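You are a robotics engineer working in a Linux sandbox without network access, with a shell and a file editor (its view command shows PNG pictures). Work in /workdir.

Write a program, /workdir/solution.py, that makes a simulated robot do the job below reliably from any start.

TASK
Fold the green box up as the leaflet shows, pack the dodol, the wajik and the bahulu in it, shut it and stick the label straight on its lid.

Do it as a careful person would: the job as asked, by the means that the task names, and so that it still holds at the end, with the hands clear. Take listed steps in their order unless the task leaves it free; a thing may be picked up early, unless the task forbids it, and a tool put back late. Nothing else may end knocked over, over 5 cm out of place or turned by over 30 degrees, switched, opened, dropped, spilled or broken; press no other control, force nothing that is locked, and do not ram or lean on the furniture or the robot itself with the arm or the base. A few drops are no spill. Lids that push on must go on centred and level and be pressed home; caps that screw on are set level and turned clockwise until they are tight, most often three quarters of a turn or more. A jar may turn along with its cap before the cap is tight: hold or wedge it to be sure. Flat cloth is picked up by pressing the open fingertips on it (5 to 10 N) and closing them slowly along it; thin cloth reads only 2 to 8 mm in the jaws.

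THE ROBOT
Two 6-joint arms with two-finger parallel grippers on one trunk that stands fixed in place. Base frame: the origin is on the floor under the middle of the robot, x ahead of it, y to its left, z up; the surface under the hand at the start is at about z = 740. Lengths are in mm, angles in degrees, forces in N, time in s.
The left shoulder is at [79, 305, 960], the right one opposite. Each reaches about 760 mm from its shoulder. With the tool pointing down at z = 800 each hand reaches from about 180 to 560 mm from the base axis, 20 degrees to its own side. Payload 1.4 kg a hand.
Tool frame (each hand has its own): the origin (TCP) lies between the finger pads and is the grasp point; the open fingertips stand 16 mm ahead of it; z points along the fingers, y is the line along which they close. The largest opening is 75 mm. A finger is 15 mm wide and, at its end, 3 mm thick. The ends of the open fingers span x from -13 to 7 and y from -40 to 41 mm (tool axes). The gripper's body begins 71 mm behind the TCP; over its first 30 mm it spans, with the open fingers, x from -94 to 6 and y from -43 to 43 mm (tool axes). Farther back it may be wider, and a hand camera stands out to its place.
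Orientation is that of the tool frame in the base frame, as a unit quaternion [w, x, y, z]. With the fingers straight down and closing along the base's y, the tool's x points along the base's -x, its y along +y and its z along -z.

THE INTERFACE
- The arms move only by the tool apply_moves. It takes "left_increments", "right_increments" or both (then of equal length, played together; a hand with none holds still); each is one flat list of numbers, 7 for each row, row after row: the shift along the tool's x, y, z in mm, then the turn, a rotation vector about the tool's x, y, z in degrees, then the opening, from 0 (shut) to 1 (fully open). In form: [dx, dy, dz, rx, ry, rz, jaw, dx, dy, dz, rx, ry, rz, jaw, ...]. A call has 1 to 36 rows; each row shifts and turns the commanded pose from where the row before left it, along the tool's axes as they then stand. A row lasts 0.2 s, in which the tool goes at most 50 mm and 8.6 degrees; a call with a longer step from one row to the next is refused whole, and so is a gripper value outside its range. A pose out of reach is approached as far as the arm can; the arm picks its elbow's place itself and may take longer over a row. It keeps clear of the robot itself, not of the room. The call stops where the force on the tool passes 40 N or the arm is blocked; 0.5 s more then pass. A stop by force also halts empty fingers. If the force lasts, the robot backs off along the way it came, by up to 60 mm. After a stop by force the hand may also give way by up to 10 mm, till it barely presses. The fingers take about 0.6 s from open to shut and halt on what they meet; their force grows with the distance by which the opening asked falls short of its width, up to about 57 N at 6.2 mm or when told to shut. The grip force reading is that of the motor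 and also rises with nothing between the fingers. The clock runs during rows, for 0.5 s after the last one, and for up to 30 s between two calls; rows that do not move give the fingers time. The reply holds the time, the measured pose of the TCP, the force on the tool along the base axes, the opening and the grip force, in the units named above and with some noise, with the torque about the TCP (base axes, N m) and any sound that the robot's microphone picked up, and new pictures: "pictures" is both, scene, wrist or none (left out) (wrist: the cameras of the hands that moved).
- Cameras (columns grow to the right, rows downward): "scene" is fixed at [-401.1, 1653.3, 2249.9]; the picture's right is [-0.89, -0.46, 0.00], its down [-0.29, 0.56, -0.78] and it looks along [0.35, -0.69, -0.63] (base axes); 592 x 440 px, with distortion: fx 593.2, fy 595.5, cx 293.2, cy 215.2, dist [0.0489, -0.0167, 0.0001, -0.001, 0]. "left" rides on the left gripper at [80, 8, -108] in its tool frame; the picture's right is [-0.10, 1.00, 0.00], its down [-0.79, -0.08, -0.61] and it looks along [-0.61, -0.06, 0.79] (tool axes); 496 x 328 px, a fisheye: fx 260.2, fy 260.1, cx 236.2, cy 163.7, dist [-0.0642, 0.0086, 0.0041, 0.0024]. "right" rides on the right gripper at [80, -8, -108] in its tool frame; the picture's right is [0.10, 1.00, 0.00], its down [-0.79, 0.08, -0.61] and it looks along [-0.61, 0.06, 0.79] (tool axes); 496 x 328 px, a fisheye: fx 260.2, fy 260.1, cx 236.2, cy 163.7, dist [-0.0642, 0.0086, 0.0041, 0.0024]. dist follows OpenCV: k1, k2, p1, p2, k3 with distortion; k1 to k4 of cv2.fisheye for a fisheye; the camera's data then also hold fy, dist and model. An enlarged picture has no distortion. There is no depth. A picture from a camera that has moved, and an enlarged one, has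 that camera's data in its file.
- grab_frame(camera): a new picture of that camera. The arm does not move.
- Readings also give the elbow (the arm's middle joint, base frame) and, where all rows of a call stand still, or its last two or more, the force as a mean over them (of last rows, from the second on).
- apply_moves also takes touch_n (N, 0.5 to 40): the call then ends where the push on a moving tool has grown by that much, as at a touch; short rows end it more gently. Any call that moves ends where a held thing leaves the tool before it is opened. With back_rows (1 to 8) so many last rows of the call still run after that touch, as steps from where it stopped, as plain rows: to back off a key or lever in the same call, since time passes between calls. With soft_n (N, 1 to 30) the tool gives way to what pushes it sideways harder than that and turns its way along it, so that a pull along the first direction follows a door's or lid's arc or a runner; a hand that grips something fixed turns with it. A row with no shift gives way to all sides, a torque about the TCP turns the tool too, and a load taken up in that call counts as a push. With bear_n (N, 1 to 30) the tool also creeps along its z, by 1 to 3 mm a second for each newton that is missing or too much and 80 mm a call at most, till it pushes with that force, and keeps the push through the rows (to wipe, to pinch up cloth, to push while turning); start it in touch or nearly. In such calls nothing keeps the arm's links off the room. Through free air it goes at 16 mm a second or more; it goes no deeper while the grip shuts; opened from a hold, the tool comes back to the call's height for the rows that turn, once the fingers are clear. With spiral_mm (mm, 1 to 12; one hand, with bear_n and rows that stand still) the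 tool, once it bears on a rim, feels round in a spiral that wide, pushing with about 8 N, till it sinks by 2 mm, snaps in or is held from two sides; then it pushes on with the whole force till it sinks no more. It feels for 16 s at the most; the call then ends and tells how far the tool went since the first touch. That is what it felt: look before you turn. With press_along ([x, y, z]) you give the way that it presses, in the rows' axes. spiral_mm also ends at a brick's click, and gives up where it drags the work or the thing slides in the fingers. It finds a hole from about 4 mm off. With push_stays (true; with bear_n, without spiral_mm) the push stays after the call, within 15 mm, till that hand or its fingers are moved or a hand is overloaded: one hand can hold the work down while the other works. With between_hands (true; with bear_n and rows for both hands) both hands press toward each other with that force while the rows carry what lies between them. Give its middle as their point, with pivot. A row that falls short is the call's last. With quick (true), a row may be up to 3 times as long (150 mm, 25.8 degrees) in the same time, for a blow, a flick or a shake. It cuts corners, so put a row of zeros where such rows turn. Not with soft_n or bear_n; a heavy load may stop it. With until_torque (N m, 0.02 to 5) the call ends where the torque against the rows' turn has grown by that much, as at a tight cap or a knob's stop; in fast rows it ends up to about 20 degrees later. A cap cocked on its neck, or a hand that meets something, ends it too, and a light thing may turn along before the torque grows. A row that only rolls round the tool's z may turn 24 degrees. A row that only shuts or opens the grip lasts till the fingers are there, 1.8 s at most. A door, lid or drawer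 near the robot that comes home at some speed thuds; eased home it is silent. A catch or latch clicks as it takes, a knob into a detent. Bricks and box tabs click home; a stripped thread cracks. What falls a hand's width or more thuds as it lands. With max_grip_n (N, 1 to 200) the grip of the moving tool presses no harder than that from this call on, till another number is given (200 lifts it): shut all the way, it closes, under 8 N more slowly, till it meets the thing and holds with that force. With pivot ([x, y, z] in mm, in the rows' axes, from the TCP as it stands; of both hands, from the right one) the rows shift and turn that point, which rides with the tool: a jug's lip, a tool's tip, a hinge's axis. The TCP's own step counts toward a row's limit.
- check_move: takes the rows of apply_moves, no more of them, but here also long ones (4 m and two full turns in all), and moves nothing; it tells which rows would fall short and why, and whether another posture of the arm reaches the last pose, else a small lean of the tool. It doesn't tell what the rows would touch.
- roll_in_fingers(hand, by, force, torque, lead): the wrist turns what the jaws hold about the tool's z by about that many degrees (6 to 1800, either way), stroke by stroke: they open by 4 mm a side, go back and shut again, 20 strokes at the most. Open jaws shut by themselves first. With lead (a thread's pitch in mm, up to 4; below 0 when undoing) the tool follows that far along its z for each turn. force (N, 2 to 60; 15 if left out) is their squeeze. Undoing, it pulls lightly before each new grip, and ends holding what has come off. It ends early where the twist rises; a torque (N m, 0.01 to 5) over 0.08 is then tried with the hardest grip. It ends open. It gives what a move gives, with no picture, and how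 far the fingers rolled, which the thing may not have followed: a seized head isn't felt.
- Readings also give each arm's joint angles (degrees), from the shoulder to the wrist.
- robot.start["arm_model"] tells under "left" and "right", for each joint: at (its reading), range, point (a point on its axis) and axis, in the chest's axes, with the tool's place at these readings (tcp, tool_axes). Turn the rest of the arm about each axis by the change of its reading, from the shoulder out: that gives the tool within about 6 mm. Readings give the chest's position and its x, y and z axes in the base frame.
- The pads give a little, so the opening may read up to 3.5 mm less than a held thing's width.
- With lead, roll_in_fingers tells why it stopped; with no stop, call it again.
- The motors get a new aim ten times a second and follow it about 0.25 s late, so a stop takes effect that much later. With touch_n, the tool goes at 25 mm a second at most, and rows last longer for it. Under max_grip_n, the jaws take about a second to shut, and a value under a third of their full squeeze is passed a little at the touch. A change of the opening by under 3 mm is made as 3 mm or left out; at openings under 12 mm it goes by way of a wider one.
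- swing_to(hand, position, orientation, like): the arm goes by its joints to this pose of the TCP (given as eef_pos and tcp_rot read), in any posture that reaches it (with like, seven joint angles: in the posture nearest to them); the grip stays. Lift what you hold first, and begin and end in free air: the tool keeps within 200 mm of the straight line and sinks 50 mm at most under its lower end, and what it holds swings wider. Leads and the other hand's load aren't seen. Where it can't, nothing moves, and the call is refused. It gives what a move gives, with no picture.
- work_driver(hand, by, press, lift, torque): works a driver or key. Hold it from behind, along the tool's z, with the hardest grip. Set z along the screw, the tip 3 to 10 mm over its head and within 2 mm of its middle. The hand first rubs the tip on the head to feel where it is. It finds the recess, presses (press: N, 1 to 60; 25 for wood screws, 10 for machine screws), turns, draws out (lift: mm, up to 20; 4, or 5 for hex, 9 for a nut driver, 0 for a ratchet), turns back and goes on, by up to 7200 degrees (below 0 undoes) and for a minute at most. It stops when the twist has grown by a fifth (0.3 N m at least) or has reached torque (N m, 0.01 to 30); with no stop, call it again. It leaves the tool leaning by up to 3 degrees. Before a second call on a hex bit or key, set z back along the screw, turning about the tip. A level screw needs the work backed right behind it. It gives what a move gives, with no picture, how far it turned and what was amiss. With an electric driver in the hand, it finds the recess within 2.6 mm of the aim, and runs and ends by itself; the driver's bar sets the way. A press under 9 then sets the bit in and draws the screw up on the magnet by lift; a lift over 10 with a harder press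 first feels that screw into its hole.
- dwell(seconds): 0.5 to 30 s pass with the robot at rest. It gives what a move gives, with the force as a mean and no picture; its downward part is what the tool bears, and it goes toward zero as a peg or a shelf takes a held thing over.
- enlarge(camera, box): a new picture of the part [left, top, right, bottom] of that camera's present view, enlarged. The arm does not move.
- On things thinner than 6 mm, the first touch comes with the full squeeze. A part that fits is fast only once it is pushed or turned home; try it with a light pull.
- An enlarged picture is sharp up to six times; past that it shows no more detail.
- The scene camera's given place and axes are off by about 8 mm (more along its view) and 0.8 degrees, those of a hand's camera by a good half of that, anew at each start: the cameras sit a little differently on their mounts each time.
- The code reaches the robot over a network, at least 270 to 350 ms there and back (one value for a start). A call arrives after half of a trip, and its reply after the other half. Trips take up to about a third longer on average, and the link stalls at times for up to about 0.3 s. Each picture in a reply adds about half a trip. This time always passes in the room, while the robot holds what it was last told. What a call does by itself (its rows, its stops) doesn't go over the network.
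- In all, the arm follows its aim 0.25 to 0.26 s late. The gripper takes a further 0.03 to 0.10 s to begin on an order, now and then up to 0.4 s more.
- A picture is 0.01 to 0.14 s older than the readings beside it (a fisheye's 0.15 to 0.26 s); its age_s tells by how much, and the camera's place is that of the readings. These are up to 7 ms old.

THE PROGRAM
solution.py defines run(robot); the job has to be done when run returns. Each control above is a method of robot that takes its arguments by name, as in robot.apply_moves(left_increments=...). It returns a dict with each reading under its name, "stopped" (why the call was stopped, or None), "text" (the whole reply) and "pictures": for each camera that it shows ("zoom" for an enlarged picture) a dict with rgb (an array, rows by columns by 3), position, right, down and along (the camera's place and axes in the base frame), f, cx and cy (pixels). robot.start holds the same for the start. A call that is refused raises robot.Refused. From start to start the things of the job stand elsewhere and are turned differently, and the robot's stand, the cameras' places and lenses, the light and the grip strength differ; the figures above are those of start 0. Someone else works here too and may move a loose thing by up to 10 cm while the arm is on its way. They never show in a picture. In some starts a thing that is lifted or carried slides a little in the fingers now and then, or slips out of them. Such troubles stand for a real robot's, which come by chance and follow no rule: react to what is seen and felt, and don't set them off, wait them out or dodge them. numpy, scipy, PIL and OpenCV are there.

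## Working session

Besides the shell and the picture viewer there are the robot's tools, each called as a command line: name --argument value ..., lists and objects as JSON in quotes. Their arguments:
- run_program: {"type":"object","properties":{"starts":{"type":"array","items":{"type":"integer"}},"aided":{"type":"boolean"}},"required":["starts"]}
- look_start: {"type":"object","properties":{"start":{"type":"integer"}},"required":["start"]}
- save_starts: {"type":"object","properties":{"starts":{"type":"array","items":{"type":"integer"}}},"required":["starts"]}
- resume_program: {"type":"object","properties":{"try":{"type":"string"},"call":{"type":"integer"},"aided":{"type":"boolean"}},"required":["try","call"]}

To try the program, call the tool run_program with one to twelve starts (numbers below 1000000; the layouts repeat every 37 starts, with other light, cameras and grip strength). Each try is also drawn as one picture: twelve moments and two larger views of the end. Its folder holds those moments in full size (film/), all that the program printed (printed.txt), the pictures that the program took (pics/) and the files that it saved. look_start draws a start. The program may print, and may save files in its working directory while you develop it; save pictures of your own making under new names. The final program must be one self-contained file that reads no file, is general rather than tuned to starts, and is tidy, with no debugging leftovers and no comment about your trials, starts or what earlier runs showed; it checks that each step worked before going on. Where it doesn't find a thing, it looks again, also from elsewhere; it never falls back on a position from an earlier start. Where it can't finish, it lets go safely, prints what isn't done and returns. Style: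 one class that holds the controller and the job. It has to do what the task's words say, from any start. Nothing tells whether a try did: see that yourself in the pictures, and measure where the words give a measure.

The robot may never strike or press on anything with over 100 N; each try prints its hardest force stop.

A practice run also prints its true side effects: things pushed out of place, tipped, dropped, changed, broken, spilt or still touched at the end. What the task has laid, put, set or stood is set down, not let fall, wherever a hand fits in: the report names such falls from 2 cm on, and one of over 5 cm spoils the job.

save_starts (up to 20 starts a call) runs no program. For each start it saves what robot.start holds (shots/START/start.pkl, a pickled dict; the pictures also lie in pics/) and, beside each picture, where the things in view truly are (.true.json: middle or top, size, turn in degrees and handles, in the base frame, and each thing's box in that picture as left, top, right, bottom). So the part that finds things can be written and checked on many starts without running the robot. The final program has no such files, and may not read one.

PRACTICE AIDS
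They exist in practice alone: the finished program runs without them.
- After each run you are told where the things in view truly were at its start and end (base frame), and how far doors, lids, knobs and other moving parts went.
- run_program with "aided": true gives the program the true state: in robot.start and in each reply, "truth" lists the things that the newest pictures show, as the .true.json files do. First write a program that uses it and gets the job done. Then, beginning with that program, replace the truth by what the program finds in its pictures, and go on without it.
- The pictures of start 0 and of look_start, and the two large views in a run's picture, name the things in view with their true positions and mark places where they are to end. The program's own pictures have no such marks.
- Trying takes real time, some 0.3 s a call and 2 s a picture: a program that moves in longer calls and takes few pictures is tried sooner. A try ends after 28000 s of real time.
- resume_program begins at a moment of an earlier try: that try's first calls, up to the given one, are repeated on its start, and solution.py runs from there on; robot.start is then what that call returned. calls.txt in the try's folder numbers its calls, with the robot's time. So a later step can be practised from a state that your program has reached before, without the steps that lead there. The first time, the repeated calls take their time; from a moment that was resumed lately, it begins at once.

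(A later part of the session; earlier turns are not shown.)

```bash
cd /workdir; cat src/30_plan.py; grep -h -A3 '=== lever' runs/028_start*/out.txt | grep ' press ' | grep -o 'F\[[^]]*\]' | tr '\n' ' ' | cut -c1-900; grep -h ' hard ' runs/028_start*/out.txt | cut -c1-260 | head -3
```

```text
    # ---------------------------------------------------------------- choosing how to do a step

    def step(self, title, run, costs, touch=(), held=False, **phases):
        """A step in the box frame. Its waypoints hold one pose for each of its variants."""
        last = dict(force=np.zeros(3), at=np.zeros(3), angles={})
        for way in sum(phases.values(), []):
            way.update({k: v for k, v in last.items() if way.get(k) is None})
            last = {k: way[k] for k in ("goal", "jaw", "force", "at", "angles")}
        ways = sum(phases.values(), [])
        ways = ways[:1] + [b for a, b in zip(ways, ways[1:]) if b["goal"] is not a["goal"] or b["jaw"] != a["jaw"]]
        s = SimpleNamespace(title=title, run=run, phases=phases, touch=touch, held=held, holders=None, variety=2 + 4 * held,
                            after={}, disturbs=(), mishaps=(), needs=(), spots=None, hold=HOLD, held_from=0,
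                            goals=np.stack([way["goal"] for way in ways], 1),
                            slabs=[self.slabs(way["angles"]) for way in ways],
                            jaws=np.tile([float(way["jaw"]) for way in ways], (len(costs), 1)),
                            forces=np.array([way["force"] for way in ways], float),
                            at=np.stack([np.broadcast_to(way["at"], (len(costs), 3)) for way in ways], 1))
        s.gaps = {h: np.min([self.gap(self.hand_balls(h, s.goals[:, k], s.jaws[:, k]), slabs, touch)
                             for k, slabs in enumerate(s.slabs)], 0) for h in HANDS}
        s.costs = {h: costs - np.minimum(s.gaps[h], 8) for h in HANDS}
        return s

    def holders(self, step):
        """The ways in which fingertips, shut or spread, can press the box to the table while a step is done."""
        if step.holders is None:
            spots = step.spots or [(x, y, 2 * HALF_CARD) for x in (-152, -120, -80, -45, -15, 15, 45, 80, 120, 152) for y in (-36, -16, 0, 16, 36)]
            grips = [(0, tilt, jaw) for tilt in (0, 14, -14, 27, -27) for jaw in (45, 70)] + [(0, 0, 0)]
            grips += [(tilt * sin(way), tilt * cos(way), 0) for tilt in (14, 27, 39) for way in range(0, 360, 45)]
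            spot, roll, grip = choices(range(len(spots)), range(0, 360, 30), range(len(grips)))
            places, tilts, jaws = np.array(spots)[spot], np.array(grips)[grip] * (1, 1, 0), np.array(grips)[grip, 2]
            at = np.c_[-6.3 * np.sign(tilts[:, 1].round()), 2.7 * np.sign(tilts[:, 0].round()), 0 * jaws]
            goals, on_top = placed(spin(Z, roll) @ spin(Y, 180) @ spin(tilts, -1.0), places, at), places[:, 2] > WALL
            span = abs(goals[:, :2, 1]) * jaws[:, None] / 2
            left, right = (86 if any(h + " outer" in slabs for slabs in step.slabs) else 155 for h in HANDS)
            good = ((places[:, :2] - span > (-left, -47)) & (places[:, :2] + span < (right, 47))).all(1)
            gaps = np.where(jaws == 0 if step.spots else good, 99.0, 0)
            slabs = {(name, slab[0].round().tobytes()): slab for s in step.slabs[::2] for name, slab in s.items()}
            for key in list(slabs)[::-1]:
                k = np.flatnonzero(gaps > 2)
                balls = self.hand_balls("left", shift(Z * 12 * on_top[k, None]) @ goals[k], jaws[k])
                gaps[k] = np.minimum(gaps[k], self.gap(balls, {key: slabs[key]}))
            good = gaps > 2
            costs = norm(tilts) / 5 * (1 + 2 * on_top) + 4 * on_top + abs(places[:, 1]) / 14 - np.minimum(gaps, 8)
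            step.holders = SimpleNamespace(
                variety=8, touch=(), goals=np.stack([shift(0, 0, 40) @ goals, goals], 1)[good],
                slabs=[step.slabs[0], slabs], jaws=np.c_[jaws, jaws][good], forces=np.array([0 * Z, -step.hold * Z]),
                at=np.stack([at, at], 1)[good], gaps=dict.fromkeys(HANDS, gaps[good]), costs=dict.fromkeys(HANDS, costs[good]))
        return step.holders

    def variants(self, step, h, place, margin, count, bias=None):
        """Some of the variants of a step that a hand can do with the box at a place, the best first."""
        index = np.flatnonzero(step.gaps[h] > 0)
        for keys in ([0], [len(step.forces) // 2, -1], slice(None)):
            if not len(index):
                return []
            q, spare = self.motor_angles(h, place @ step.goals[index][:, keys])
            good = (spare.min(1) > 2 + margin / 2) & (abs(np.diff(q, axis=1)).max((1, 2), initial=0) < 200)
            index, q, spare = index[good], q[good], spare[good].min(1)
        costs = step.costs[h][index] - np.minimum(spare, 10)
        ranks = costs + self.random.uniform(0, step.variety, len(costs))
        if bias is not None:
            ranks += bias[index]
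        order, found = np.argsort(ranks), []
        for part in np.split(order, range(count, len(order), count))[:4]:
            if len(found) >= count / 2 or not len(part):
                break
            push = self.torques(self.arms[h], q[part], step.forces @ place[:3, :3].T, step.at[index[part]])
            body = self.body(h, q[part], step.jaws[index[part]], push)
            room = self.room(body, step.touch).min(1)
            arm = carry(inv(place), body[:, :, 1, len(self.hand):])
            for k, slabs in enumerate(step.slabs):
                for frame, low, high in slabs.values():
                    room = np.minimum(room, box_distance(carry(inv(frame), arm[:, k]), low, high).min(1) - 42)
            found += [SimpleNamespace(step=step, hand=h, index=index[v], body=body[i], holder=None,
                                      cost=costs[v] - min(room[i], 15)) for i, v in enumerate(part) if room[i] > margin]
        return sorted(found, key=lambda job: job.cost)

    def arrange(self, step, place, margin=0):
        """The best way to do a step with the box at a place, or None. One of the steps that it needs must be possible too."""
        jobs = []
        for h in HANDS:
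            found = self.variants(step, h, place, margin, 12)[:12]
            if found and step.held:
                spots = self.holders(step).goals[:, 1]
                twists = np.array([abs(np.cross(step.goals[job.index, :, :3, 3] - spots[:, None, :3, 3], step.forces)[..., 2]).max(1)
                                   for job in found])
                twists = np.maximum(twists - 3 * step.holders.jaws[:, 0] + 3 * abs(spots[:, 1, 3]) * (spots[:, 2, 3] < 20), 0)
                twists = twists / 25 + 199 * (twists > TWIST)
                middle = np.mean([job.body[:, 1, len(self.fingers):len(self.hand)] for job in found], (0, 1, 2))
                away = np.minimum(norm(carry(place @ spots, (-30, 0, -130)) - middle), 260)
                holders = [holder for bias in (twists.min(0) - away / 8, -away / 4)
                           for holder in self.variants(step.holders, OTHER[h], place, margin, 24, bias)[:24]]
                if not holders:
                    continue
                bodies = np.array([holder.body[1] for holder in holders])[:, None]
                for job, twist in zip(found, twists):
                    gaps = self.apart(job.body[step.held_from::3], bodies).min(1)
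                    costs = (np.array([holder.cost + twist[holder.index] for holder in holders])
                             - np.minimum(gaps, 15) + 199 * (gaps < margin))
                    job.holder, job.cost = holders[costs.argmin()], job.cost + costs.min()
                found = [job for job in found if job.cost < 110 and self.apart(job.body[step.held_from:, None], job.holder.body[:2]).min() > margin]
            jobs += found
        if jobs and step.needs and not any(self.arrange(later, place, margin + 3) for later in step.needs):
            return None
        return min(jobs, key=lambda job: job.cost, default=None)

    def prospects(self, step, places):
        """For many places of the box, the reach that the arms have to spare for a step at best."""
        best = np.full(len(places), -99.0)
        for h in HANDS:
            index = self.random.permutation(np.flatnonzero(step.gaps[h] > 0))[:30]
            k, v = choices(range(len(places)), index)
            spare, count = np.full(len(k), 99.0), len(step.forces)
            for key in (count * 2 // 3, 0, count // 2, count - 1):
                if len(k):
                    goals = places[k] @ step.goals[v, key]
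                    trunk = box_distance(carry(goals, self.hand[-8:, :3]), *PLATE).min(-1) - 45
                    spare = np.min([spare, self.motor_angles(h, goals)[1], trunk], 0)
                    k, v, spare = k[spare > 4], v[spare > 4], spare[spare > 4]
            np.maximum.at(best, k, spare)
        return np.minimum(best, np.max([self.prospects(later, places) for later in step.needs], 0)) if step.needs else best

    # ---------------------------------------------------------------- doing a step

    def approach(self, job):
        job.place, job.slip, job.holding = self.box, np.eye(4), False
        self.reach(job.hand, self.box @ job.step.goals[job.index, 0], job.step.jaws[job.index, 0], job.body)

    def begin(self, job):
        """Brings a hand to its step, with a last look at the box from where it is done."""
        h, planned, angles = job.hand, self.box, dict(self.angles)
        self.approach(job)
        view = self.shoot(h)
        fit = self.look(h, view=view)
        job.place = self.eye(view) @ inv(fit.eye) if fit else self.box
        if (norm(carry(job.place, self.edges.points) - carry(planned, self.edges.points)).max() > 25
                or any(abs(self.angles[name] - angles[name]) > 10 for name in job.step.after)):
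            raise Snag("the box is not as it was")
        self.touched = True

    def hold(self, job):
        """Presses the box to the table with the other hand, which may pinch a panel for that."""
        holder = job.holder
        holder.above, goal = self.box @ holder.step.goals[holder.index, :2]
        self.travel(holder.hand, holder.above, holder.step.jaws[holder.index, 0])
        ways = ([goal, to(rows=2), to(jaw=0, rows=4)] if holder.step.touch else
                [shift(0, 0, 7) @ goal, to(goal, force=-3 * Z, at=holder.step.at[holder.index, 1], rows=2)])
        self.move({holder.hand: ways + [to(force=-job.step.hold * Z, rows=2)]}, 15, max_grip_n=200)
        job.holding = True

    def play(self, job, phase, **options):
        """Does one phase of a step. The holder pushes back, and a pinching hand keeps the box from turning about it."""
        ways = [dict(way, goal=job.place @ way["goal"][job.index] @ job.slip, force=job.place[:3, :3] @ way["force"],
                     at=np.broadcast_to(way["at"], (len(way["goal"]), 3))[job.index]) for way in job.step.phases[phase]]
        plans = {job.hand: ways}
        if job.holding:
            spot = self.arms[job.holder.hand].goal[:3, 3]
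            for way in ways if "pinch" in job.step.phases else ():
                way["twist"] = 0.75 * np.cross(spot - way["goal"][:3, 3], way["force"])[2]
            plans[job.holder.hand] = [to(force=-job.step.hold * Z - row[1][:3] * (0.5, 0.5, 0))
                                      for row in self.expand(job.hand, ways, 14)]
        self.move(plans, 14, **options)

    def bend(self, job):
        """Plays the phases that bend creases, holding where told, and lets go."""
        for phase, seconds in job.step.holds.items():
            self.play(job, phase)
            if seconds:
                self.settle(job.hand, within=2.5)
                self.wait(seconds)
        self.play(job, "leave")
        self.end(job)

    def end(self, job):
        if job.holding:
            holder = job.holder
            self.move({holder.hand: [to(force=0 * Z, rows=2), to(jaw=holder.step.jaws[holder.index, 0], rows=2), holder.above]}, 20)

    def recover(self, snag):
        """Lets go after a step that went wrong and draws both hands back."""
        print("trying again:", snag)
        for h in HANDS:
            with suppress(Snag):
                if not self.arms[h].load:
                    self.move({h: to(force=0 * Z, jaw=max(self.width(h), 30), rows=3)}, max_grip_n=200)
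                    self.resync(h)
        for h in sorted(HANDS, key=lambda h: -self.arms[h].goal[2, 3]):
            a, other = self.arms[h], self.stance(OTHER[h])
            if a.load or (self.gap(self.stance(h)[1], self.box_slabs()) > 25 and a.goal[2, 3] > TABLE + 50):
                continue
            aside = unit((a.goal - self.arms[OTHER[h]].goal)[:3, 3] * (1, 1, 0))
            ways = np.array([a.goal @ shift(0, 0, -50), shift(0, 0, 45) @ a.goal @ shift(0, 0, -30), shift(0, 0, 60) @ a.goal,
                             shift(aside * 25 + Z * 55) @ a.goal])
            q, spare = self.motor_angles(h, ways)
            body = self.body(h, q, a.jaw)
            spare = np.min([spare, self.apart(body, other), self.room(body), 0 * spare], 0)
            with suppress(Snag):
                self.move({h: ways[spare.argmax()]}, 12)
        self.touched = True

    # ---------------------------------------------------------------- moving the box

    def box_room(self, places):
        """What the box has to spare from each thing about it and from the table's edge, at these places."""
        poses = np.array(list(self.folded().values()))[self.edges.panel]
        points = (poses[:, :3, :3] @ self.edges.points[..., None])[..., 0] + poses[:, :3, 3]
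        points = points[np.unique((points / 24).round(), axis=0, return_index=True)[1]]
        points = points[norm(np.maximum(abs(points[:, :2] - (0, 40)) - (70, 60), 0)) > 0].astype(np.float32)
        gaps = [box_distance(carry((inv(frame) @ places).astype(np.float32), points), *np.float32([low, high])).min(-1) - 12
                for frame, low, high in (*self.obstacles.values(), (np.eye(4), *PLATE))]
        floor = carry(places, np.c_[self.panels["floor"].outline, np.zeros(4)])
        weight = carry(places, points.mean(0))[..., 0]
        return np.stack([*gaps, floor[..., 0].min(-1) - self.table_edge - 5, weight - self.table_edge - 80], -1)

    def slide_map(self):
        """A grid of places for the box, how far it has to slide to each, and each one's predecessor on the way."""
        middle = np.array([0, 50 * cos(min(self.angles["back"], 90)), 0])
        x, y, yaw = *carry(self.box, middle)[:2], heading(self.box)
        axes = (x + 20 * np.arange(-((x - 200) // 20), 1 + max(540 - x, 0) // 20),
                y + 20 * np.arange(-(max(y + 180, 0) // 20), 1 + max(180 - y, 0) // 20), yaw + 8.0 * np.arange(-16, 17))
        grid = np.stack(choices(*axes), -1)
        places, start = planar(*grid.T) @ shift(-middle), norm(grid - (x, y, yaw)).argmin()
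        room = np.vstack([self.box_room(part) for part in np.array_split(places, 12)])
        free = np.flatnonzero((room >= np.minimum(room[start] - 2, 0)).all(1))
        room = room[free].min(1)
        i, j = cKDTree(grid[free] / (20, 20, 8)).query_pairs(1.8, output_type="ndarray").T
        lengths = norm((grid[free[i]] - grid[free[j]]) * (1, 1, 2)) * (1 + np.clip(12 - room[i], 0, 30) / 12)
        far, before = dijkstra(coo_matrix((lengths, (i, j)), (len(free),) * 2), False, np.searchsorted(free, start), True)
        return places[free], far + 3 * np.clip(15 - room, 0, 30), before

    def slide_job(self, grips, way):
        """The best of some grips with which a hand can take the box along a way, or along most of it."""
        jobs = []
        for job in grips:
            h, grip = job.hand, job.step.goals[job.index, -2]
            q, spare = self.motor_angles(h, np.stack([way, shift(0, 0, 55) @ way]) @ grip)
            body = self.body(h, q[0], 40)
            jumps = abs(np.diff(q[0], axis=0, prepend=q[0, :1])).max(1)
            count = np.cumprod((spare.min(0) > 3) & (jumps < 100) & (self.room(body) > 0)).sum()
            if count > 1:
                jobs.append(SimpleNamespace(**{**vars(job), "body": np.concatenate([job.body, body[:count]]), "way": way[:count]}))
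                if count == len(way):
                    break
        return max(jobs, key=lambda job: len(job.way), default=None)

    def shift_for(self, steps):
        """A job that slides the box to where some of these steps can be done, or toward such a place."""
        grips = sorted((job for step in self.handles() for h in HANDS for job in self.variants(step, h, self.box, 0, 30)),
                       key=lambda job: job.cost)
        if not grips:
            return None
        places, far, before = self.slide_map()
        some = np.flatnonzero(np.isfinite(far) & (before >= 0))
        some = some[np.argsort(self.random.exponential(1, len(some)) * (far[some] + 100) ** 2)[:260]]
        if not len(some):
            return None
        spare = np.array([self.prospects(step, places[some]) for step in steps])
        aims = np.array([next(iter(step.after), step.title) for step in steps])
        worth = sum(np.where(spare[aims == aim].max(0) > 4, 120 + 4 * np.minimum(spare[aims == aim].max(0), 20), 0) for aim in set(aims))
        jobs, tries = [], 0
        for k in np.argsort(far[some] - worth):
            hopeful = [step for step, margin in zip(steps, spare[:, k]) if margin > 4]
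            tries += len(hopeful)
            if any(self.arrange(step, places[some[k]], 5) for step in hopeful):
                path = [some[k]]
                while before[path[0]] >= 0:
                    path.insert(0, before[path[0]])
                job = self.slide_job(grips, places[path])
                if job and len(job.way) == len(path):
                    return job
                jobs += [(len(path) - 1.3 * len(job.way), job)] if job else []
            if len(jobs) > 5 or tries > 150:
                break
        return min(jobs, key=lambda pair: pair[0])[1] if jobs else None

    def slide(self, job):
        self.begin(job)
        self.pinch(job)
        grip = job.step.phases["pinch"][-1]["goal"][job.index] @ job.slip
        self.move({job.hand: [to(place @ grip, force=-1.5 * Z) for place in job.way[1:]] + [to(rows=2)]}, 16)
        job.place = job.way[-1]
        self.box_places.append(np.r_[job.place[:2, 3], heading(job.place)])
        self.adjust()
        self.play(job, "leave")
F[-2.7  2.4 20.5] F[ 0.1 -0.6 19.7] F[-1.2  1.6 20.8] F[ 0.8 -1.5 20.3] F[-0.2  0.8 19.2] F[ 2.4  0.  21.3] F[ 1.1  2.7 23.4] F[-0.8 -1.2 21.6] F[-0.7 -0.5 20.8] F[-2.1  1.2 20. ] F[ 3.8  1.5 22.4] F[-3.1  0.6 20.6] F[-3.2  1.4 21.1] F[-0.8 -1.9 19. ] F[-2.4 -2.4 19.4] F[-1.2  2.6 20.6] F[ 1.2 -1.8 22.4] F[-1.   1.4 22.1] F[ 1.7  0.8 17.9] F[ 0.  -0.5 21.9] F[-1.3 -0.2 20.5] F[-3.3 -6.2 23.3] F[-1.6 -0.2 21.9] F[ 0.7 -4.1 25.4] F[ 0.6 -0.3 21.3] F[-0.7 -1.  22.1] F[-0.3  0.1 19.4] F[-1.3 -0.  22.9] F[-2.2 -2.  22.1] F[-0.4 -1.3 19.5] F[-0.4 -0.5 18.5] F[ 2.9 -2.  20. ] F[ 2.8 -1.3 19.3] F[-0.6  3.4 22.8] F[-1.   2.  22.3] F[-1.6  1.  22.3] F[ 5.2  1.4 24.8] F[ 0.9  1.4 18.7] F[-0.9 -0.1 18.7] F[ 2.  2. 23.] F[ 1.3  1.7 22.5] F[-1.1  1.4 17.8] F[ 1.5  0.1 20.6] F[-0.5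 -1.1 19.6] F[-0.2 -1.1 18. ] F[-0.2 -1.9 18.6] F[ 0.4 -1.  21.4] F[ 1.1  1.  19.5] F[-1.2 -0.9 19.7] F[-2.8 -1.7 23.8] F[ 
[262] hard t=855.5 | l tip[-95.9   8.4  18. ] err[-1.2  2.5 -1.3] F[-0.5 -0.1 20.5] w8.8 g14 B379,134,741,-126,0 lbe=89.9 lfe=89.9 liw=119.7 low=90.4 lwt=59.8 rbe=76.9 rfe=76.2 riw=22.0
[286] hard t=920.6 | l tip[-93.7   3.7  12.8] err[ 0.3 -2.1 -6.7] F[-0.3  1.  18.5] w8.8 g12 B378,137,741,-126,0 fw=81.8 lbe=90.0 lfe=90.0 liw=118.5 low=90.4 lwt=61.1 rbe=76.9 rfe=76.1 riw=22.0
[250] hard t=820.6 | l tip[-95.1   7.8  12.5] err[-0.1  1.9 -6.4] F[ 0.7 -0.  15.9] w8.3 g54 B465,-64,741,-103,0 lbe=89.9 lfe=89.9 liw=120.5 low=90.4 lwt=59.1 rbe=67.9 rfe=75.6 riw=25.9 rwt=0.6
```

```bash
cd /workdir; cat ex/dev.py ex/res.py ex/x5.py smoke.py ckl.py | cut -c1-260; cat sim/s1.py sim/tr.py | cut -c1-220
```

```text
import os, pickle, re, time, traceback
np.set_printoptions(precision=1, suppress=True, linewidth=220)
START = int(re.findall(r'start(\d+)', os.getcwd() + 'start0')[0])
OUT = open('out.txt', 'w', buffering=1)
def short(k): return ''.join(w[0] for w in k.split()) if ' ' in k else k
def say(*a): __import__('builtins').print(*a, file=OUT)
class Spy:
    def __init__(s, robot):
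        s.r, s.start, s.n, s.truth, s.Refused = robot, robot.start, 0, {}, robot.Refused
        s.note(robot.start)
    def note(s, r):
        s.fresh = {t['name']: t for t in r.get('truth', [])}; s.truth.update(s.fresh); vars(s).setdefault('lately', set()).update(s.fresh)
        for k, v in r.items():
            if ('sound' in k or 'heard' in k or 'micro' in k): say('   SOUND', k, v)
            if 'out of reach' in k: say('   STOPPED', k, v)
        for l in r.get('text', '').split('\n'):
            if re.search('click|thud|sound|hear|microph|crack', l): say('   TEXT', l[:200]); s.clicks = vars(s).get('clicks', 0) + ('click' in l)
        if r.get('stopped'): say('   STOPPED', r['stopped'])
        return r
    def __getattr__(s, k):
        f = getattr(s.r, k)
        def g(**kw): s.n += 1; return s.note(f(**kw))
        return g
class Dev(Packer):
    def __init__(s, robot):
        s.views = []; super().__init__(Spy(robot))
    def now(s, n): return s.robot.truth.get('green box ' + {'front': 'front wall', 'back': 'back wall', 'tuck': 'tuck flap'}.get(n, n.replace('inner', 'inner wall').replace('outer', 'outer wall').replace('top', 'wall top').replace('wing', 'lid wing')), {}).get
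    def cheat(s):
        for n in list(s.panels)[1:]: s.angles[n] = s.now(n)
    def state(s, tag, *hs):
        o = f"[{s.robot.n}] {tag} t={s.reply['t']}"
        B = s.box
        for h in hs:
            M = s.where(h); o += f" | {h[0]} tip{carry(inv(B), M[:3, 3])} err{(M[:3, 3] - s.arms[h].goal[:3, 3]) @ B[:3, :3]} F{s.reply[h + '_wrist_force'] @ B[:3, :3]} w{s.width(h)} g{s.reply.get(h + '_gripper_force', 0):.0f}"
        tr = s.robot.fresh.values()
        say(o, *[f"B{t['centre'][0]:.0f},{t['centre'][1]:.0f},{t['centre'][2]:.0f},{t['yaw']:.0f},{t['tilt']}" for t in tr if t['name'] == 'green box'],
            *[''.join(w[0] for w in t['name'].split()[2:]) + '=%.1f' % t['now'] for t in sorted(tr, key=lambda t: t['name']) if 'now' in t and abs(t['now']) > .5])
    def look(s, h, view=None, guesses=({},)):
        view = view or s.shoot(h); t = time.time(); n = len(s.box_places)
        a0, u0, b0 = dict(s.angles), dict(s.unsure), s.box_places[-1:]; f = super().look(h, view, guesses)
        s.views.append(dict(h=h, n=s.robot.n, reply={k: v for k, v in s.reply.items() if k not in ('pictures', 'text')}, camera=view.camera, q=view.q, truth=dict(s.robot.truth), angles=a0, unsure=u0, guesses=guesses, learnt={k: s.arms[k].learnt for k in HANDS}
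        say(f"  look {h} [{s.robot.n}]", 'NONE' if f is None else f"hits {f.hits} {f.share:.2f} misfit {s.looks[-1].misfit:.0f} place {s.box_places[-1]} {'NEW' * (len(s.box_places) > n)} " + ' '.join(f'{short(k)}={v:.0f}({s.now(k):.0f})~{f.doubt[k]:.1f}' for k
        return f
    def dump(s):
        pickle.dump(dict(views=s.views, start={k: v for k, v in s.robot.start.items()}, learnt={h: s.arms[h].learnt for h in HANDS}), open('log.pkl', 'wb'))
def run(robot):
    p = Dev(robot)
    try: experiment(p)
    except Exception: say(traceback.format_exc())
    p.dump()
def _begin(s, job):
    g = job.step.goals[job.index, 0]
    say(f"=== {job.step.title} by {job.hand} t={s.reply['t']} cost {job.cost:.0f} along {g[:3, 2] * 10} box {s.box_places[-1]}", 'to %s' % np.r_[job.way[-1, :2, 3], heading(job.way[-1])] if hasattr(job, 'way') else ''); Packer.begin(s, job)
def _play(s, job, phase, scale=1.0, **o):
    Packer.play(s, job, phase, scale, **o); s.state(f'{phase} x{scale:.2f}', job.hand, *([job.holder.hand] if job.holder else []))
Dev.begin, Dev.play = _begin, _play
def _recover(s, e): say('SNAG', e); Packer.recover(s, e)
Dev.recover = _recover
def print(*a): pass
def resumed(robot, path):
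    state, start, truth, n = pickle.load(open(path, 'rb'))
    p = Dev.__new__(Dev); p.__dict__.update(state); p.robot = Spy(robot); p.robot.start, p.robot.n = start, n; p.robot.truth = {**truth, **p.robot.truth}
    return p
def probe(p):
    step = p.roll_step('right', 48); js = p.variants(step, 'right', p.box, 0, 60)
    turns, tilts = uprights((28, 42, 55)); k, y = choices(range(len(turns)), (-42, -30, 30, 42))
    goals = pose(turns[k], np.c_[96 + 0 * y, y, 72 + 0 * y]); ang = step.after
    st = p.step('press', None, tilts[k] / 3, [n for n in p.panels if 'right' in n], above=[to(shift(0, 0, 15) @ goals, jaw=0, angles=ang)], on=[to(goals, force=-30 * Z)])
    hs = p.variants(st, 'left', p.box, 0, 400)
    A = np.array([[p.apart(x.body, j.body[-3]).min() for x in hs] for j in js]); i, j = np.unravel_index(A.argmax(), A.shape); rh = hs[j]; k = A.max()
    step.gaps['right'][np.arange(len(step.goals)) != js[i].index] = -1; job = p.arrange(step, p.box)
    say('found', k, rh.step.goals[rh.index, 1][:3, 2:].T, job.step.goals[job.index, -3][:3, 2:].T)
    p.begin(job); p.hold(job); p.play(job, 'over', max_grip_n=200); p.play(job, 'down'); p.play(job, 'squeeze'); p.end(job)
    h, o = job.hand, rh.hand
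    p.move({h: to(force=0 * Z, jaw=20, rows=3)}); p.shoot(h); p.state('open 20', h)
    p.move({h: to(jaw=10, rows=3)}); p.shoot(h); p.state('jaw 10', h)
    job.holder = rh; p.angles.update(ang); above, goal = p.box @ st.goals[rh.index]; p.travel(o, shift(0, 0, 10) @ goal @ shift(0, 0, -40), 0); p.move({o: [shift(0, 0, 7) @ goal]}); p.settle(o); p.move({o: to(goal, force=-2 * Z, rows=3)})
    for f in (5, 10, 15, 20, 26, 32):
        p.move({o: to(force=-f * Z, rows=4)}); p.shoot(h); p.state(f'press {f}', h, o); say('     ', p.reply['text'][-10:] * 0)
        if f in (5, 20, 32): zoom(p, p.where(o)[:3, 3], f'press {f}')
    p.move({h: to(jaw=0, rows=4)}, max_grip_n=6); p.shoot(h); p.state('grip', h, o)
    p.move({h: to(jaw=30, rows=3)}, max_grip_n=200); p.shoot(h); p.state('open', h, o)
    p.end(job); p.shoot(h); p.state('up', h, o); zoom(p, p.where(h)[:3, 3], 'end')
def run(robot):
    p = resumed(robot, '/workdir/runs/025_start23/ck7_call89.pkl')
    try: probe(p)
    except Exception: say(traceback.format_exc())
"""smoke.py ckfile : runs solution.py against an ideal fake robot (exceptions only)"""
import sys, os, pickle, numpy as np
from scipy.spatial.transform import Rotation as R
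state, start, truth, n = pickle.load(open(sys.argv[1], 'rb')); N = sys.argv[1].split('start')[1].split('/')[0]
os.makedirs(f'/workdir/sim/out/smoke_start{N}', exist_ok=True); os.chdir(f'/workdir/sim/out/smoke_start{N}')
class Fake:
    Refused = RuntimeError
    def __init__(s): s.r = dict(state['reply']); s.r['pictures'] = {**start['pictures'], 'zoom': start['pictures']['scene']}; s.start = s.r; s.r['stopped'] = None
    def apply_moves(s, **k):
        s.r = dict(s.r)
        for h in ('left', 'right'):
            rows = np.reshape(k.get(h + '_increments', []), (-1, 7)); w, x, y, z = s.r[h + '_tcp_rot']; q = R.from_quat([x, y, z, w]); p = np.array(s.r[h + '_eef_pos'])
            for row in rows:
                assert 0 <= row[6] <= 1; p = p + q.apply(row[:3]); q = q * R.from_rotvec(row[3:6], degrees=True); s.r[h + '_grip_width'] = max(2, row[6] * 75)
            s.r[h + '_eef_pos'] = p; s.r[h + '_tcp_rot'] = q.as_quat()[[3, 0, 1, 2]]
        s.r['t'] += 1; return s.r
    def __getattr__(s, k): return lambda **kw: s.r
G = {}; exec(open('/workdir/solution.py').read(), G); G['run'](Fake()); print(open('out.txt').read()[-int(sys.argv[2]) if len(sys.argv) > 2 else -1500:])
import sys,glob
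_a=sys.argv; sys.argv=_a[:1]
exec(open('/workdir/dry.py').read().split("if __name__")[0]); sys.argv=_a
def ck(run,k):
    global p
    state,start,truth,n=pickle.load(open(glob.glob(f'/workdir/runs/{run}/ck{k}_call*.pkl')[0],'rb'))
    p=Dry.__new__(Dry); p.__dict__.update(state); p.robot=SimpleNamespace(start=start); p.log=[]; p.clock=0; p.ok=False; p.n=0; p.skip=None; p.truth=truth
    return p
"""s1.py state place stage tries"""
from tr import *
state, place, stage, n = eval(sys.argv[1]), eval(sys.argv[2]), sys.argv[3], int(sys.argv[4])
p, r = fresh(9, state, place, int(os.environ.get('SEED', 0)))
for i, k in enumerate(prog.SWEETS) if stage == 'shut_lid' else ():
    a = r.m.jnt_qposadr[r.m.body(k).jntadr[0]]; P = inv(p.offset) @ p.box @ planar((i - 1) * 54, 3, 0, 12.3); r.d.qpos[a:a + 3] = P[:3, 3] / 1e3; r.d.qpos[a + 3:a + 7] = Rotation.from_matrix(P[:3, :3]).as_quat()[[3, 0, 1
for i in range(n):
    try:
        if getattr(p, stage)(): break
    except Exception: print(traceback.format_exc()[-300:])
    print(os.environ.get('TAG'), p.robot.n, {prog.short(k): (round(p.angles[k]), round(p.now(k))) for k in list(p.panels)[1:] if abs(p.now(k) - state.get(k.replace('left ', '').replace('right ', '').replace(' ', '_'), 0)
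keep(r)
"""Harness for single-step trials: from tr import *; p, r = fresh(start, angles, place)"""
import sys, os, time, pickle, traceback
os.environ['OPENBLAS_NUM_THREADS'] = '1'; sys.path.insert(0, '/workdir/sim'); import sim
from sim import *
d = '/workdir/sim/out/run_start9_' + os.environ.get('TAG', 't'); os.makedirs(d, exist_ok=True); os.chdir(d); open('prog.py', 'w').write(open('/workdir/solution.py').read()); sys.path.insert(0, d)
import prog
pre2 = dict(front=82); pre3 = dict(pre2, tuck=22); pre4 = dict(pre3, back=63, tuck=21); pre5 = dict(pre4, back=85); pre6 = dict(pre5, front_ear=70, back_ear=70)
pre6b = dict(pre6, inner=38, top=8); pre7 = dict(pre6, outer=90, top=90, inner=90, front=88, back=88, front_ear=90, back_ear=90); pre8 = dict(pre7, wing=86); pre9 = dict(pre8, tuck=88)
def fresh(n, angles, place, seed=0, clear=True):
    state, r, calls = pickle.load(open(f'/workdir/sim/out/run_start{n}/ck0.pkl', 'rb')); p = prog.Dev(r)
    p.__dict__.update({a: b for a, b in state.items() if a not in ('robot', 'panels', 'edges', 'hand', 'fingers', 'radii', 'rim')}); p.robot.n = calls; p.random = np.random.default_rng(seed)
    r.film = True; r.log = prog.OUT; [vars(a).setdefault('adrift', False) for a in p.arms.values()]
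    for name, v in angles.items():
        name = name.replace('_', ' ')
        for m in [name] if name in p.angles else ['left ' + name, 'right ' + name]: p.angles[m] = v; i = r.cn.index(m); r.d.qpos[r.ca[i]] = np.radians(v); r.rest[i] = v; p.unsure[m] = 3.
    for h in HANDS: p.park(h)
    def setb(body, P): a = r.m.jnt_qposadr[r.m.body(body).jntadr[0]]; r.d.qpos[a:a + 3] = P[:3, 3] / 1e3; r.d.qpos[a + 3:a + 7] = Rotation.from_matrix(P[:3, :3]).as_quat()[[3, 0, 1, 2]]
    r.setb = setb if False else None
    P = planar(*place, 740.05); setb('floor', inv(p.offset) @ P)
    if clear:
        for i, k in enumerate(prog.SWEETS): setb(k, planar(300 + 100 * i, 800, 0, 749.1)); p.note(k, None)
    r.d.qvel[:] = 0; mj.mj_forward(r.m, r.d); r.idle(1); p.box_places.append(np.array(place, float)); p.touched = True; p.adjust(); p.wait(.5); p.inspect('left', {})
    return p, r
def do(p, step, move=False):
    job = p.arrange(step, p.box)
    if not job: return None
    b0 = prog.true_place(p); ok = 'ok'
    try: job.step.run(job)
    except prog.Snag as e: ok = str(e)[:30]; p.recover(e)
    p.wait(.5); return job, ok, prog.true_place(p) - b0
def keep(r): pickle.dump(r.frames, open('frames.pkl', 'wb'))
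def resume(n, k, tag=''):
    state, r, calls = pickle.load(open(f'/workdir/sim/out/run_start{n}{tag}/ck{k}.pkl', 'rb')); p = prog.Dev(r)
    p.__dict__.update({a: b for a, b in state.items() if a not in ('robot', 'panels', 'edges', 'hand', 'fingers', 'radii', 'rim')}); p.robot.n = calls; r.film = True; r.log = prog.OUT
    return p, r
def show(views, name='/workdir/v/f.png', cols=3):
    ims = [np.uint8(v.rgb * (0.6 + 0.4 * v.free[..., None])) for v in views if v is not None]
    while len(ims) % cols: ims.append(ims[0] * 0)
    cv2.imwrite(name, np.vstack([np.hstack(ims[i:i + cols]) for i in range(0, len(ims), cols)])[..., ::-1])
```

```bash
cd /workdir; grep -n -i -E 'latch|stiff|rest|crease|eq' sim/sim.py | cut -c1-240 | head -40; cat src/15_room.py | sed -n 1,75p
```

```text
23:                for eq in np.unique(H.equations.round(4), axis=0):
24:                    F = V[abs(V @ eq[:3] + eq[3]) < .06]; c = F.mean(0); u = unit(F[0] - c); F = F[np.argsort(np.arctan2((F - c) @ np.cross(eq[:3], u), (F - c) @ u))]
25:                    s.polys.append((body, F, eq[:3], np.array(rgb, float)))
37:        s.err, act, eq = {}, '', ''
53:            X_ += '</body>' * 8; eq += f'<joint joint1="{h}f1" joint2="{h}f-1" solref=".004 1" solimp=".99 .999 .001"/>'
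59:                x += f'<joint name="{name}" pos="{S(p.hinge / 1e3)}" axis="{S(p.axis)}" range="{-2 if name == "lid" else LIMITS[0]} {178 if name == "tuck" else LIMITS[1]}" damping=".002" armature="2e-5" stiffness=".1" solreflimit=".004 1
77:        eq += ''
78:        for h in HANDS: eq += f'<connect name="{h} tab" body1="{h} inner" body2="floor" anchor="0 0 0" active="false" solref=".005 1"/>'
79:        s.m = m = mj.MjModel.from_xml_string(f'<mujoco><compiler angle="degree" autolimits="true"/><option timestep=".002" integrator="implicitfast" cone="elliptic" impratio="{IMPRATIO}" noslip_iterations="4"><flag multiccd="enable"/></o
82:        s.clen = np.array([P.panels[k].length for k in s.cn]) * R.uniform(.8, 1.25); s.rest = np.zeros(len(s.cn)); s.peak = np.zeros(len(s.cn))
113:        crease(s, np.degrees(d.qpos[s.ca]), .02); extras(s)

    # ---------------------------------------------------------------- clearance

    def build_gripper(self):
        """Balls (x, y, z, radius) that fill the shut fingers and the rest of the left hand."""
        finger, rim = [], []
        for depth in (2, 7, 13, 20, 28, 37, 47, 58, 70):
            r = np.interp(depth, (0, 28, 66), (1.5, 3.6, 11.5))
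            back = -6.5 - 0.85 * depth + r
            row = np.linspace(back, 6.5 - r, 2 + int((6 - back) / max(2 * r, 11)))
            finger += [(x, r, -depth, r) for x in row]
            rim += [depth in (2, 37, 70) and x in (row[0], row[-1]) for x in row]
        palm = [(x, y, -96, 14) for x in (-80, -56, -32, -8) for y in (-30, -10, 10, 30)]
        rest = [(-44, 0, z, 31) for z in (-136, -161, -186)] + [(x, 5, -142, 7) for x in (0, 20, 40, 60)] + [(86, 8, -135, 16)]
        self.fingers = np.vstack([finger, np.array(finger) * (1, -1, 1, 1)])
        self.hand = np.vstack([self.fingers, palm, rest])
        self.radii = np.r_[self.hand[:, 3], 31, 29, 35, 35, [32] * 6]
        self.rim = np.flatnonzero(rim * 2 + [abs(ball[1]) > 20 for ball in palm] + [True] * (len(rest) + 9) + [False])

    def hand_balls(self, h, goal, jaw):
        """Centres of the balls that fill a hand."""
        opening = np.sign(self.hand[:, 1]) * (np.arange(len(self.hand)) < len(self.fingers))
        return carry(goal, self.hand[:, :3] * (1, SIDE[h], 1)
                     + Y * (opening * SIDE[h] * np.asarray(jaw)[..., None] / 2)[..., None])

    def balls(self, h, q, jaw):
        """Centres of the balls that fill an arm, in its own reckoning."""
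        tool, points, axes = self.chain(self.arms[h], q)
        wrist = carry(tool, (-44, 0, -183))
        out = unit(points[..., 4, :] - wrist)
        more = [wrist + out * 45, wrist + out * 68] + [points[..., 3, :] + axes[..., 3, :] * d for d in (12, -12)]
        more += [points[..., 3, :] + (points[..., 2, :] - points[..., 3, :]) * t for t in np.linspace(0.2, 1, 5)]
        more.append(points[..., 1, :])
        return np.concatenate([self.hand_balls(h, tool, jaw), np.stack(more, -2)], -2)

    def true_balls(self, h, q, jaw):
        a = self.arms[h]
        return carry(self.base(a, a.learnt), self.balls(h, q + a.learnt[:6] + a.learnt[18:] * self.torques(a, q), jaw))

    def body(self, h, q, jaw, push=0):
        """An arm's balls as the robot reckons them from its orders, and as they truly are."""
        return np.stack([self.balls(h, q + push * (SOFTNESS + GIVE), jaw), self.true_balls(h, q, jaw)], -3)

    def stance(self, h):
        a = self.arms[h]
        return self.body(h, a.q, a.jaw, a.push)

    def slabs(self, angles=None, place=np.eye(4)):
        """The panels that stand off the table and the sweets in the box, as slabs (pose, low corner, high corner)."""
        return {**{name: (place @ fold, np.r_[panel.outline.min(0), 0] + 18 * Y * ("wing" in name),
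                           np.r_[panel.outline.max(0), 2 * HALF_CARD])
                   for (name, panel), fold in zip(self.panels.items(), self.folded(angles).values())
                   if (panel.outline @ fold[2, :2]).max() + fold[2, 3] > 8},
                **{name: block(place @ spot, SWEET) for name, spot in self.packed.items()}}

    def box_slabs(self):
        return self.slabs(place=self.box) if self.box_places else {}

    def gap(self, centres, slabs, touch=()):
        """What balls have to spare from slabs. The fingers may come nearer, and may touch some."""
        is_finger = np.arange(centres.shape[-2]) < len(self.fingers)
        spare, gaps = self.radii[:len(is_finger)] + np.where(is_finger, 2, 7), np.full(centres.shape[:-2], 99.0)
        for name, (place, low, high) in slabs.items():
            first = len(self.fingers) if name in touch else 0
            distance = box_distance(carry(inv(place), centres[..., first:, :]), low, high)
            gaps = np.minimum(gaps, (distance - spare[first:]).min(-1))
        return gaps

    def room(self, body, touch=()):
        """What an arm has to spare from the robot's trunk and mast, its own shoulder, the table and the things that stand about."""
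        true, count = body[..., 1, :, :], len(self.fingers)
        trunk = (box_distance(body[..., self.rim, :], *PLATE) - self.radii[self.rim]).min(-1) - (25, 8)
        above = true[..., 2] - self.radii - TABLE
        table = np.minimum(above[..., count:].min(-1) - 7, np.where(above[..., :count].min(-1) < -4, -9, 99))
        hand, (elbow, shoulder) = self.rim[:-9], np.moveaxis(body[..., 0, -2:, None, :], -3, 0)
```

```bash
cd /workdir; grep -n -E 'def crease' -A8 sim/*.py | cut -c1-260; grep -n -E 'def extras' -A14 sim/*.py | cut -c1-260; grep -n 'clen' sim/*.py | cut -c1-200; cat mk.sh st.sh sim/lg.sh
```

```text
sim/par.py:7:def crease(s, a, dt):
sim/par.py-8-    p = s.peak = np.clip(s.peak, a - 15, a + 15); s.peak += (a - p) * dt / 10 * (abs(a - .6 * p) > .4 * abs(p) + 6)
sim/par.py-9-    s.m.qpos_spring[s.ca] = np.radians(.6 * s.peak) if not RATCHET else np.radians(ratchet(s, a, dt)); s.m.jnt_stiffness[s.cj] = 0.75e-3 * s.clen * [3.5 if "top" in k else 1 for k in s.cn]
sim/par.py-10-RATCHET = True
sim/par.py-11-def ratchet(s, a, dt):
sim/par.py-12-    r = s.rest
sim/par.py-13-    r = np.where(a > 15, np.maximum(r, .6 * (a - 15)), np.where(a < -15, np.minimum(r, .6 * (a + 15)), r))
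sim/par.py-14-    r = r + np.where(a > 0, np.maximum(.6 * a - r, 0), np.minimum(.6 * a - r, 0)) * dt / 10 * (abs(a - r) > 4)
sim/par.py-15-    r = np.minimum(r, a + 38); s.rest = r; return r
sim/par.py:16:def extras(s):
sim/par.py-17-    m, d = s.m, s.d
sim/par.py-18-    for h in HANDS:
sim/par.py-19-        e = m.equality(h + ' tab').id
sim/par.py-20-        if not d.eq_active[e]:
sim/par.py-21-            p = np.array([-SIDE[h] * 227.5, 0, 1.5]); w = carry(inv(s.B('floor')) @ s.B(h + ' inner'), p)
sim/par.py-22-            if abs(w[0]) > 89 and w[2] < 9 and abs(w[0]) < 100:
sim/par.py-23-                m.eq_data[e, :3] = p / 1e3; m.eq_data[e, 3:6] = w / 1e3; d.eq_active[e] = 1; s.sounds.append('click')
sim/par.py-24-    st = vars(s).setdefault('lab', ['feeder', s.label0])
sim/par.py-25-    for h in HANDS:
sim/par.py-26-        T = s.B(h); w = d.joint(h + 'f1').qpos[0] * 2e3
sim/par.py-27-        if st[0] == 'feeder' and w < 1.5 and norm(T[:3, 3] - carry(st[1], (0, -25, 0))) < 12: st[0] = h
sim/par.py-28-        elif st[0] == h:
sim/par.py-29-            st[1] = T @ pose(np.c_[X, Z, -Y], (0, 0, 23))
sim/par.py-30-            if w > 8: st[:] = 'lid', pose(aimed(Z, np.cross(T[:3, 2], Z)), T[:3, 3] * (1, 1, 0) + unit(T[:3, 2] * (1, 1, 0)) * 23 + Z * (743.3 if T[2, 3] < 775 else 806.5))
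sim/par.py:9:    s.m.qpos_spring[s.ca] = np.radians(.6 * s.peak) if not RATCHET else np.radians(ratchet(s, a, dt)); s.m.jnt_stiffness[s.cj] = 0.75e-3 * s.clen * [3.5 if "top" in k else 1 for k in s.cn
sim/sim.py:82:        s.clen = np.array([P.panels[k].length for k in s.cn]) * R.uniform(.8, 1.25); s.rest = np.zeros(len(s.cn)); s.peak = np.zeros(len(s.cn))
#!/bin/bash
# mk.sh [experiment]: builds solution.py
cd /workdir
if [ -z "$1" ]; then cat src/*.py > solution.py; elif [ $1 = x2 ]; then cat src/[0-8]*.py ex/dev.py ex/x2.py ex/res.py > solution.py; else cat src/[0-8]*.py ex/dev.py ex/x2.py ex/res.py ex/$1.py > solution.py; fi
python3 -m pyflakes solution.py 2>/dev/null; python3 -c "import ast;ast.parse(open('solution.py').read())"
#!/bin/bash
# st.sh start steps: a short stand-in run of solution.py
cd /workdir; cp solution.py /tmp/keep.py; echo "STEPS = ${2:-3}" >> solution.py; timeout 400 python3 sim/go.py $1; cp /tmp/keep.py solution.py
grep -v '  look' sim/out/run_start$1/out.txt | cut -c1-150 | tail -${3:-6}
sed -E 's/ (fw|bw|l[fboiw][a-z]{0,2}|r[a-z]{1,3}|llw)=(88|89|90|87|86|91)\.[0-9]//g' /workdir/sim/out/run_start9_$1/out.txt | grep -v '  look' | cut -c1-210 | tail -${2:-24}
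```

```bash
cd /workdir
PYTHONPATH=. python3 - <<'E'
from ed import edit
edit('40_fold.py', ('''    def flap_steps(self''', '''    def lock_step(self, side):
        """With the open fingers along a side wall, the upper one presses its top down and the lower one sweeps the inner wall in."""
        name, outer, jaw = side + " inner", side + " outer", 62
        panel, fold, start = self.panels[name], self.flap_angle(name), self.angles[outer]
        spot, lean = choices((18, 27), (19, 25, 31))
        turns, sense = aimed(-Z * cos(lean[:, None]) + Y * sin(lean[:, None]), panel.way), panel.way[0]

        def on_flap(a, bent, force, clear=0, up=0):
            angles = {outer: a, **self.flap_at(name, bent)}
            frame, tip = self.folded(angles)[name], (6 * np.sign(a + bent - 180), sense * (jaw / 2 + 1.5), 0)
            point = carry(frame, panel.hinge * X + panel.way * 44 + Y * (spot - 0.7 * jaw * cos(lean))[:, None])
            goal = placed(turns @ spin(Z, sense * 45), point + panel.way * clear + Z * up, tip)
            return to(goal, jaw=jaw, angles=angles, at=tip, force=frame[:3, 2] * force)

        def on_top(roll, bent, top, force, up=0, **more):
            tip = (0, -sense * jaw / 2, 0)
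            point = panel.way * (FLOOR_X + 0.5 - 7 * sin(top)) + Y * spot[:, None] + Z * (66 + 6 * cos(top) + up)
            return to(placed(turns @ spin(Z, sense * roll), point, tip), jaw=jaw, angles={outer: 90, side + " top": top, name: bent - top},
                      at=tip, force=-force * (Z + 0.15 * panel.way), **more)

        step = self.step(
            "lock " + side, self.lock, lean / 3, self.side_wall(side), True,
            above=[on_flap(start, fold, 0, 30, 45)],
            over=[on_flap(start, fold, 0, 30), on_flap(start, fold, 0, 10), on_flap((start + 80) / 2, fold + 8, 0.6), on_flap(80, max(fold + 16, 60), 1),
                  on_flap(85, max(fold + 20, 80), 1.5), on_flap(90, 100, 2), on_top(45, 115, 15, 4, rows=3)],
            press=[on_top(42, 125, 45, RIDGE_PRESS, rows=5)],
            sweep=[on_top(25, 145, 70, RIDGE_PRESS, rows=5), on_top(1, 180, 90, RIDGE_PRESS, rows=8)],
            leave=[on_top(10, 180, 90, 0, rows=4), on_top(22, 180, 90, 0, 8), on_top(22, 180, 90, 0, 70)])
        step.holds, step.after = dict(over=0, press=3, sweep=8), {outer: 90, **self.flap_at(name, 180)}
        step.mishaps = [{outer: 51, side + " top": top, name: 65} for top in (20, 45)]
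        return self.steadied(step, side)

    def lock(self, job):
        self.begin(job)
        self.hold(job)
        for phase in ("over", "press", "sweep", "leave"):
            self.play(job, phase)
        self.end(job)

    def flap_steps(self'''))
edit('01_const.py', ('FLAP_TIME, WALL_TIME = 14, 18','FLAP_TIME, WALL_TIME, RIDGE_PRESS = 14, 18, 28.0'))
E
cat > ex/x6.py <<'E'
SNAP = '^(lock|roll).*:(over|press|sweep|squeeze|leave)'
def clicks(s): return vars(s.robot).get('clicks', 0)
def _lock(s, job):
    s.begin(job); s.hold(job); h = job.hand; c = clicks(s); a = s.arms[h]
    s.play(job, 'over'); f = job.place[:3, :3] @ job.step.phases['press'][0]['force']; f = f / abs(f[2])
    for n in (10, 16, 22): s.move({h: to(force=f * n, rows=4)}); s.state(f'f{n}', h)
    s.play(job, 'press'); say('   push', a.push, 'of', s.torques(a, a.q, a.effort[:3], a.effort[3:6]))
    s.wait(5); s.state('held', h)
    s.play(job, 'sweep')
    for _ in range(3):
        if clicks(s) == c: s.wait(5); s.state('held', h)
    if clicks(s) == c:
        global LONGEST_LAG
        LONGEST_LAG = 112.; s.move({h: to(force=f * 32, rows=4)}); s.wait(5); s.state('more', h); say('   push', a.push); LONGEST_LAG = 98.
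    s.play(job, 'leave'); s.end(job)
Dev.lock = _lock
def probe(p):
    for _ in range(3):
        t = p.reply['t']; n = len(vars(p).get('locks', [])); step = p.lock_step('left'); job = p.arrange(step, p.box)
        say('gaps', step.gaps['left'], job and job.index)
        p.advance([(0, step)])
        if job: break
    p.state('end')
def run(robot):
    p = resumed(robot, '/workdir/runs/028_start13/ck19_call234.pkl')
    try: probe(p)
    except Exception: say(traceback.format_exc())
E
./mk.sh x6; cat > /tmp/t1.py <<'E'
exec(open('/workdir/ckl.py').read()); import builtins
for run,k in (('028_start13',19),):
    p=ck(run,k); builtins.print(p.angles, p.box_places[-1]); st=p.lock_step('left'); builtins.print(st.gaps)
    job=p.arrange(st,p.box); builtins.print(job and (job.hand,job.index,job.cost))
    for k,slabs in enumerate(st.slabs): builtins.print(k, {n:p.gap(p.hand_balls('left',st.goals[:,k],st.jaws[:,k]),{n:slabs[n]},st.touch).round() for n in ('front','lid','left wing','back')})
E
timeout 100 python3 /tmp/t1.py
```

```text
{'floor': 0.0, 'front': np.float64(75.04169683798742), 'back': np.float64(76.35434947674358), 'lid': np.float64(-0.5950709626307746), 'tuck': np.float64(4.5814651118124985), 'left front ear': np.float64(72.19606415329484), 'left back ear': np.float64(74.9164414525195), 'left outer': np.float64(49.03971844018698), 'left top': np.float64(0.7863944484889369), 'left inner': np.float64(54.20508562443895), 'left wing': np.float64(2.1966427927992425), 'right front ear': np.float64(72.93302148350992), 'right back ear': np.float64(69.4139000346482), 'right outer': np.float64(-0.8577567795232287), 'right top': np.float64(0.6974459982011041), 'right inner': np.float64(26.691521124222426), 'right wing': np.float64(0.8624844317983534)} [ 465.  -57. -102.]
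{'left': array([12.,  6., -1., 18., 11.,  5.]), 'right': array([12.,  6., -1., 18., 11.,  5.])}
('left', np.int64(3), np.float64(-71.43852360152344))
0 {'front': array([99., 99., 99., 99., 99., 99.]), 'lid': array([99., 99., 99., 99., 99., 99.]), 'left wing': array([81., 87., 91., 76., 80., 84.]), 'back': array([99., 99., 99., 99., 99., 99.])}
1 {'front': array([85., 86., 87., 90., 91., 91.]), 'lid': array([81., 90., 99., 75., 84., 93.]), 'left wing': array([60., 69., 76., 54., 62., 69.]), 'back': array([99., 99., 99., 99., 99., 99.])}
2 {'front': array([71., 72., 73., 76., 77., 77.]), 'lid': array([71., 82., 92., 65., 75., 85.]), 'left wing': array([52., 60., 68., 44., 52., 60.]), 'back': array([99., 99., 99., 97., 96., 95.])}
3 {'front': array([51., 52., 53., 57., 58., 60.]), 'lid': array([59., 68., 75., 52., 61., 68.]), 'left wing': array([49., 55., 56., 40., 46., 48.]), 'back': array([85., 88., 90., 80., 83., 84.])}
4 {'front': array([44., 45., 47., 52., 53., 54.]), 'lid': array([48., 57., 63., 39., 48., 55.]), 'left wing': array([48., 54., 55., 39., 45., 47.]), 'back': array([66., 69., 73., 60., 64., 67.])}
5 {'front': array([39., 41., 41., 47., 48., 49.]), 'lid': array([45., 54., 57., 36., 45., 49.]), 'left wing': array([45., 52., 53., 37., 43., 45.]), 'back': array([58., 61., 64., 51., 54., 58.])}
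6 {'front': array([40., 40., 39., 48., 47., 45.]), 'lid': array([33., 42., 44., 24., 33., 35.]), 'left wing': array([38., 42., 43., 30., 33., 35.]), 'back': array([41., 44., 48., 33., 37., 41.])}
7 {'front': array([32., 28., 23., 40., 35., 29.]), 'lid': array([35., 44., 44., 27., 35., 35.]), 'left wing': array([39., 44., 46., 31., 36., 37.]), 'back': array([43., 43., 44., 34., 35., 35.])}
8 {'front': array([29., 24., 19., 37., 32., 26.]), 'lid': array([37., 43., 44., 28., 34., 35.]), 'left wing': array([42., 45., 46., 34., 36., 37.]), 'back': array([43., 43., 44., 34., 34., 35.])}
9 {'front': array([18., 13.,  6., 25., 19., 13.]), 'lid': array([43., 44., 44., 34., 35., 35.]), 'left wing': array([46., 48., 49., 37., 39., 40.]), 'back': array([43., 44., 44., 34., 35., 35.])}
10 {'front': array([12.,  6., -1., 18., 11.,  5.]), 'lid': array([45., 45., 46., 36., 36., 37.]), 'left wing': array([51., 51., 51., 42., 42., 43.]), 'back': array([45., 45., 45., 36., 36., 37.])}
11 {'front': array([13.,  6., -0., 19., 12.,  6.]), 'lid': array([44., 45., 45., 35., 36., 36.]), 'left wing': array([50., 50., 51., 41., 42., 42.]), 'back': array([44., 44., 45., 35., 35., 36.])}
12 {'front': array([19., 15., 10., 28., 22., 15.]), 'lid': array([45., 45., 46., 36., 36., 37.]), 'left wing': array([47., 48., 48., 38., 39., 39.]), 'back': array([45., 45., 46., 36., 37., 37.])}
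13 {'front': array([59., 54., 51., 63., 60., 57.]), 'lid': array([60., 60., 61., 51., 52., 52.]), 'left wing': array([60., 60., 61., 51., 52., 52.]), 'back': array([85., 86., 86., 81., 82., 82.])}
```

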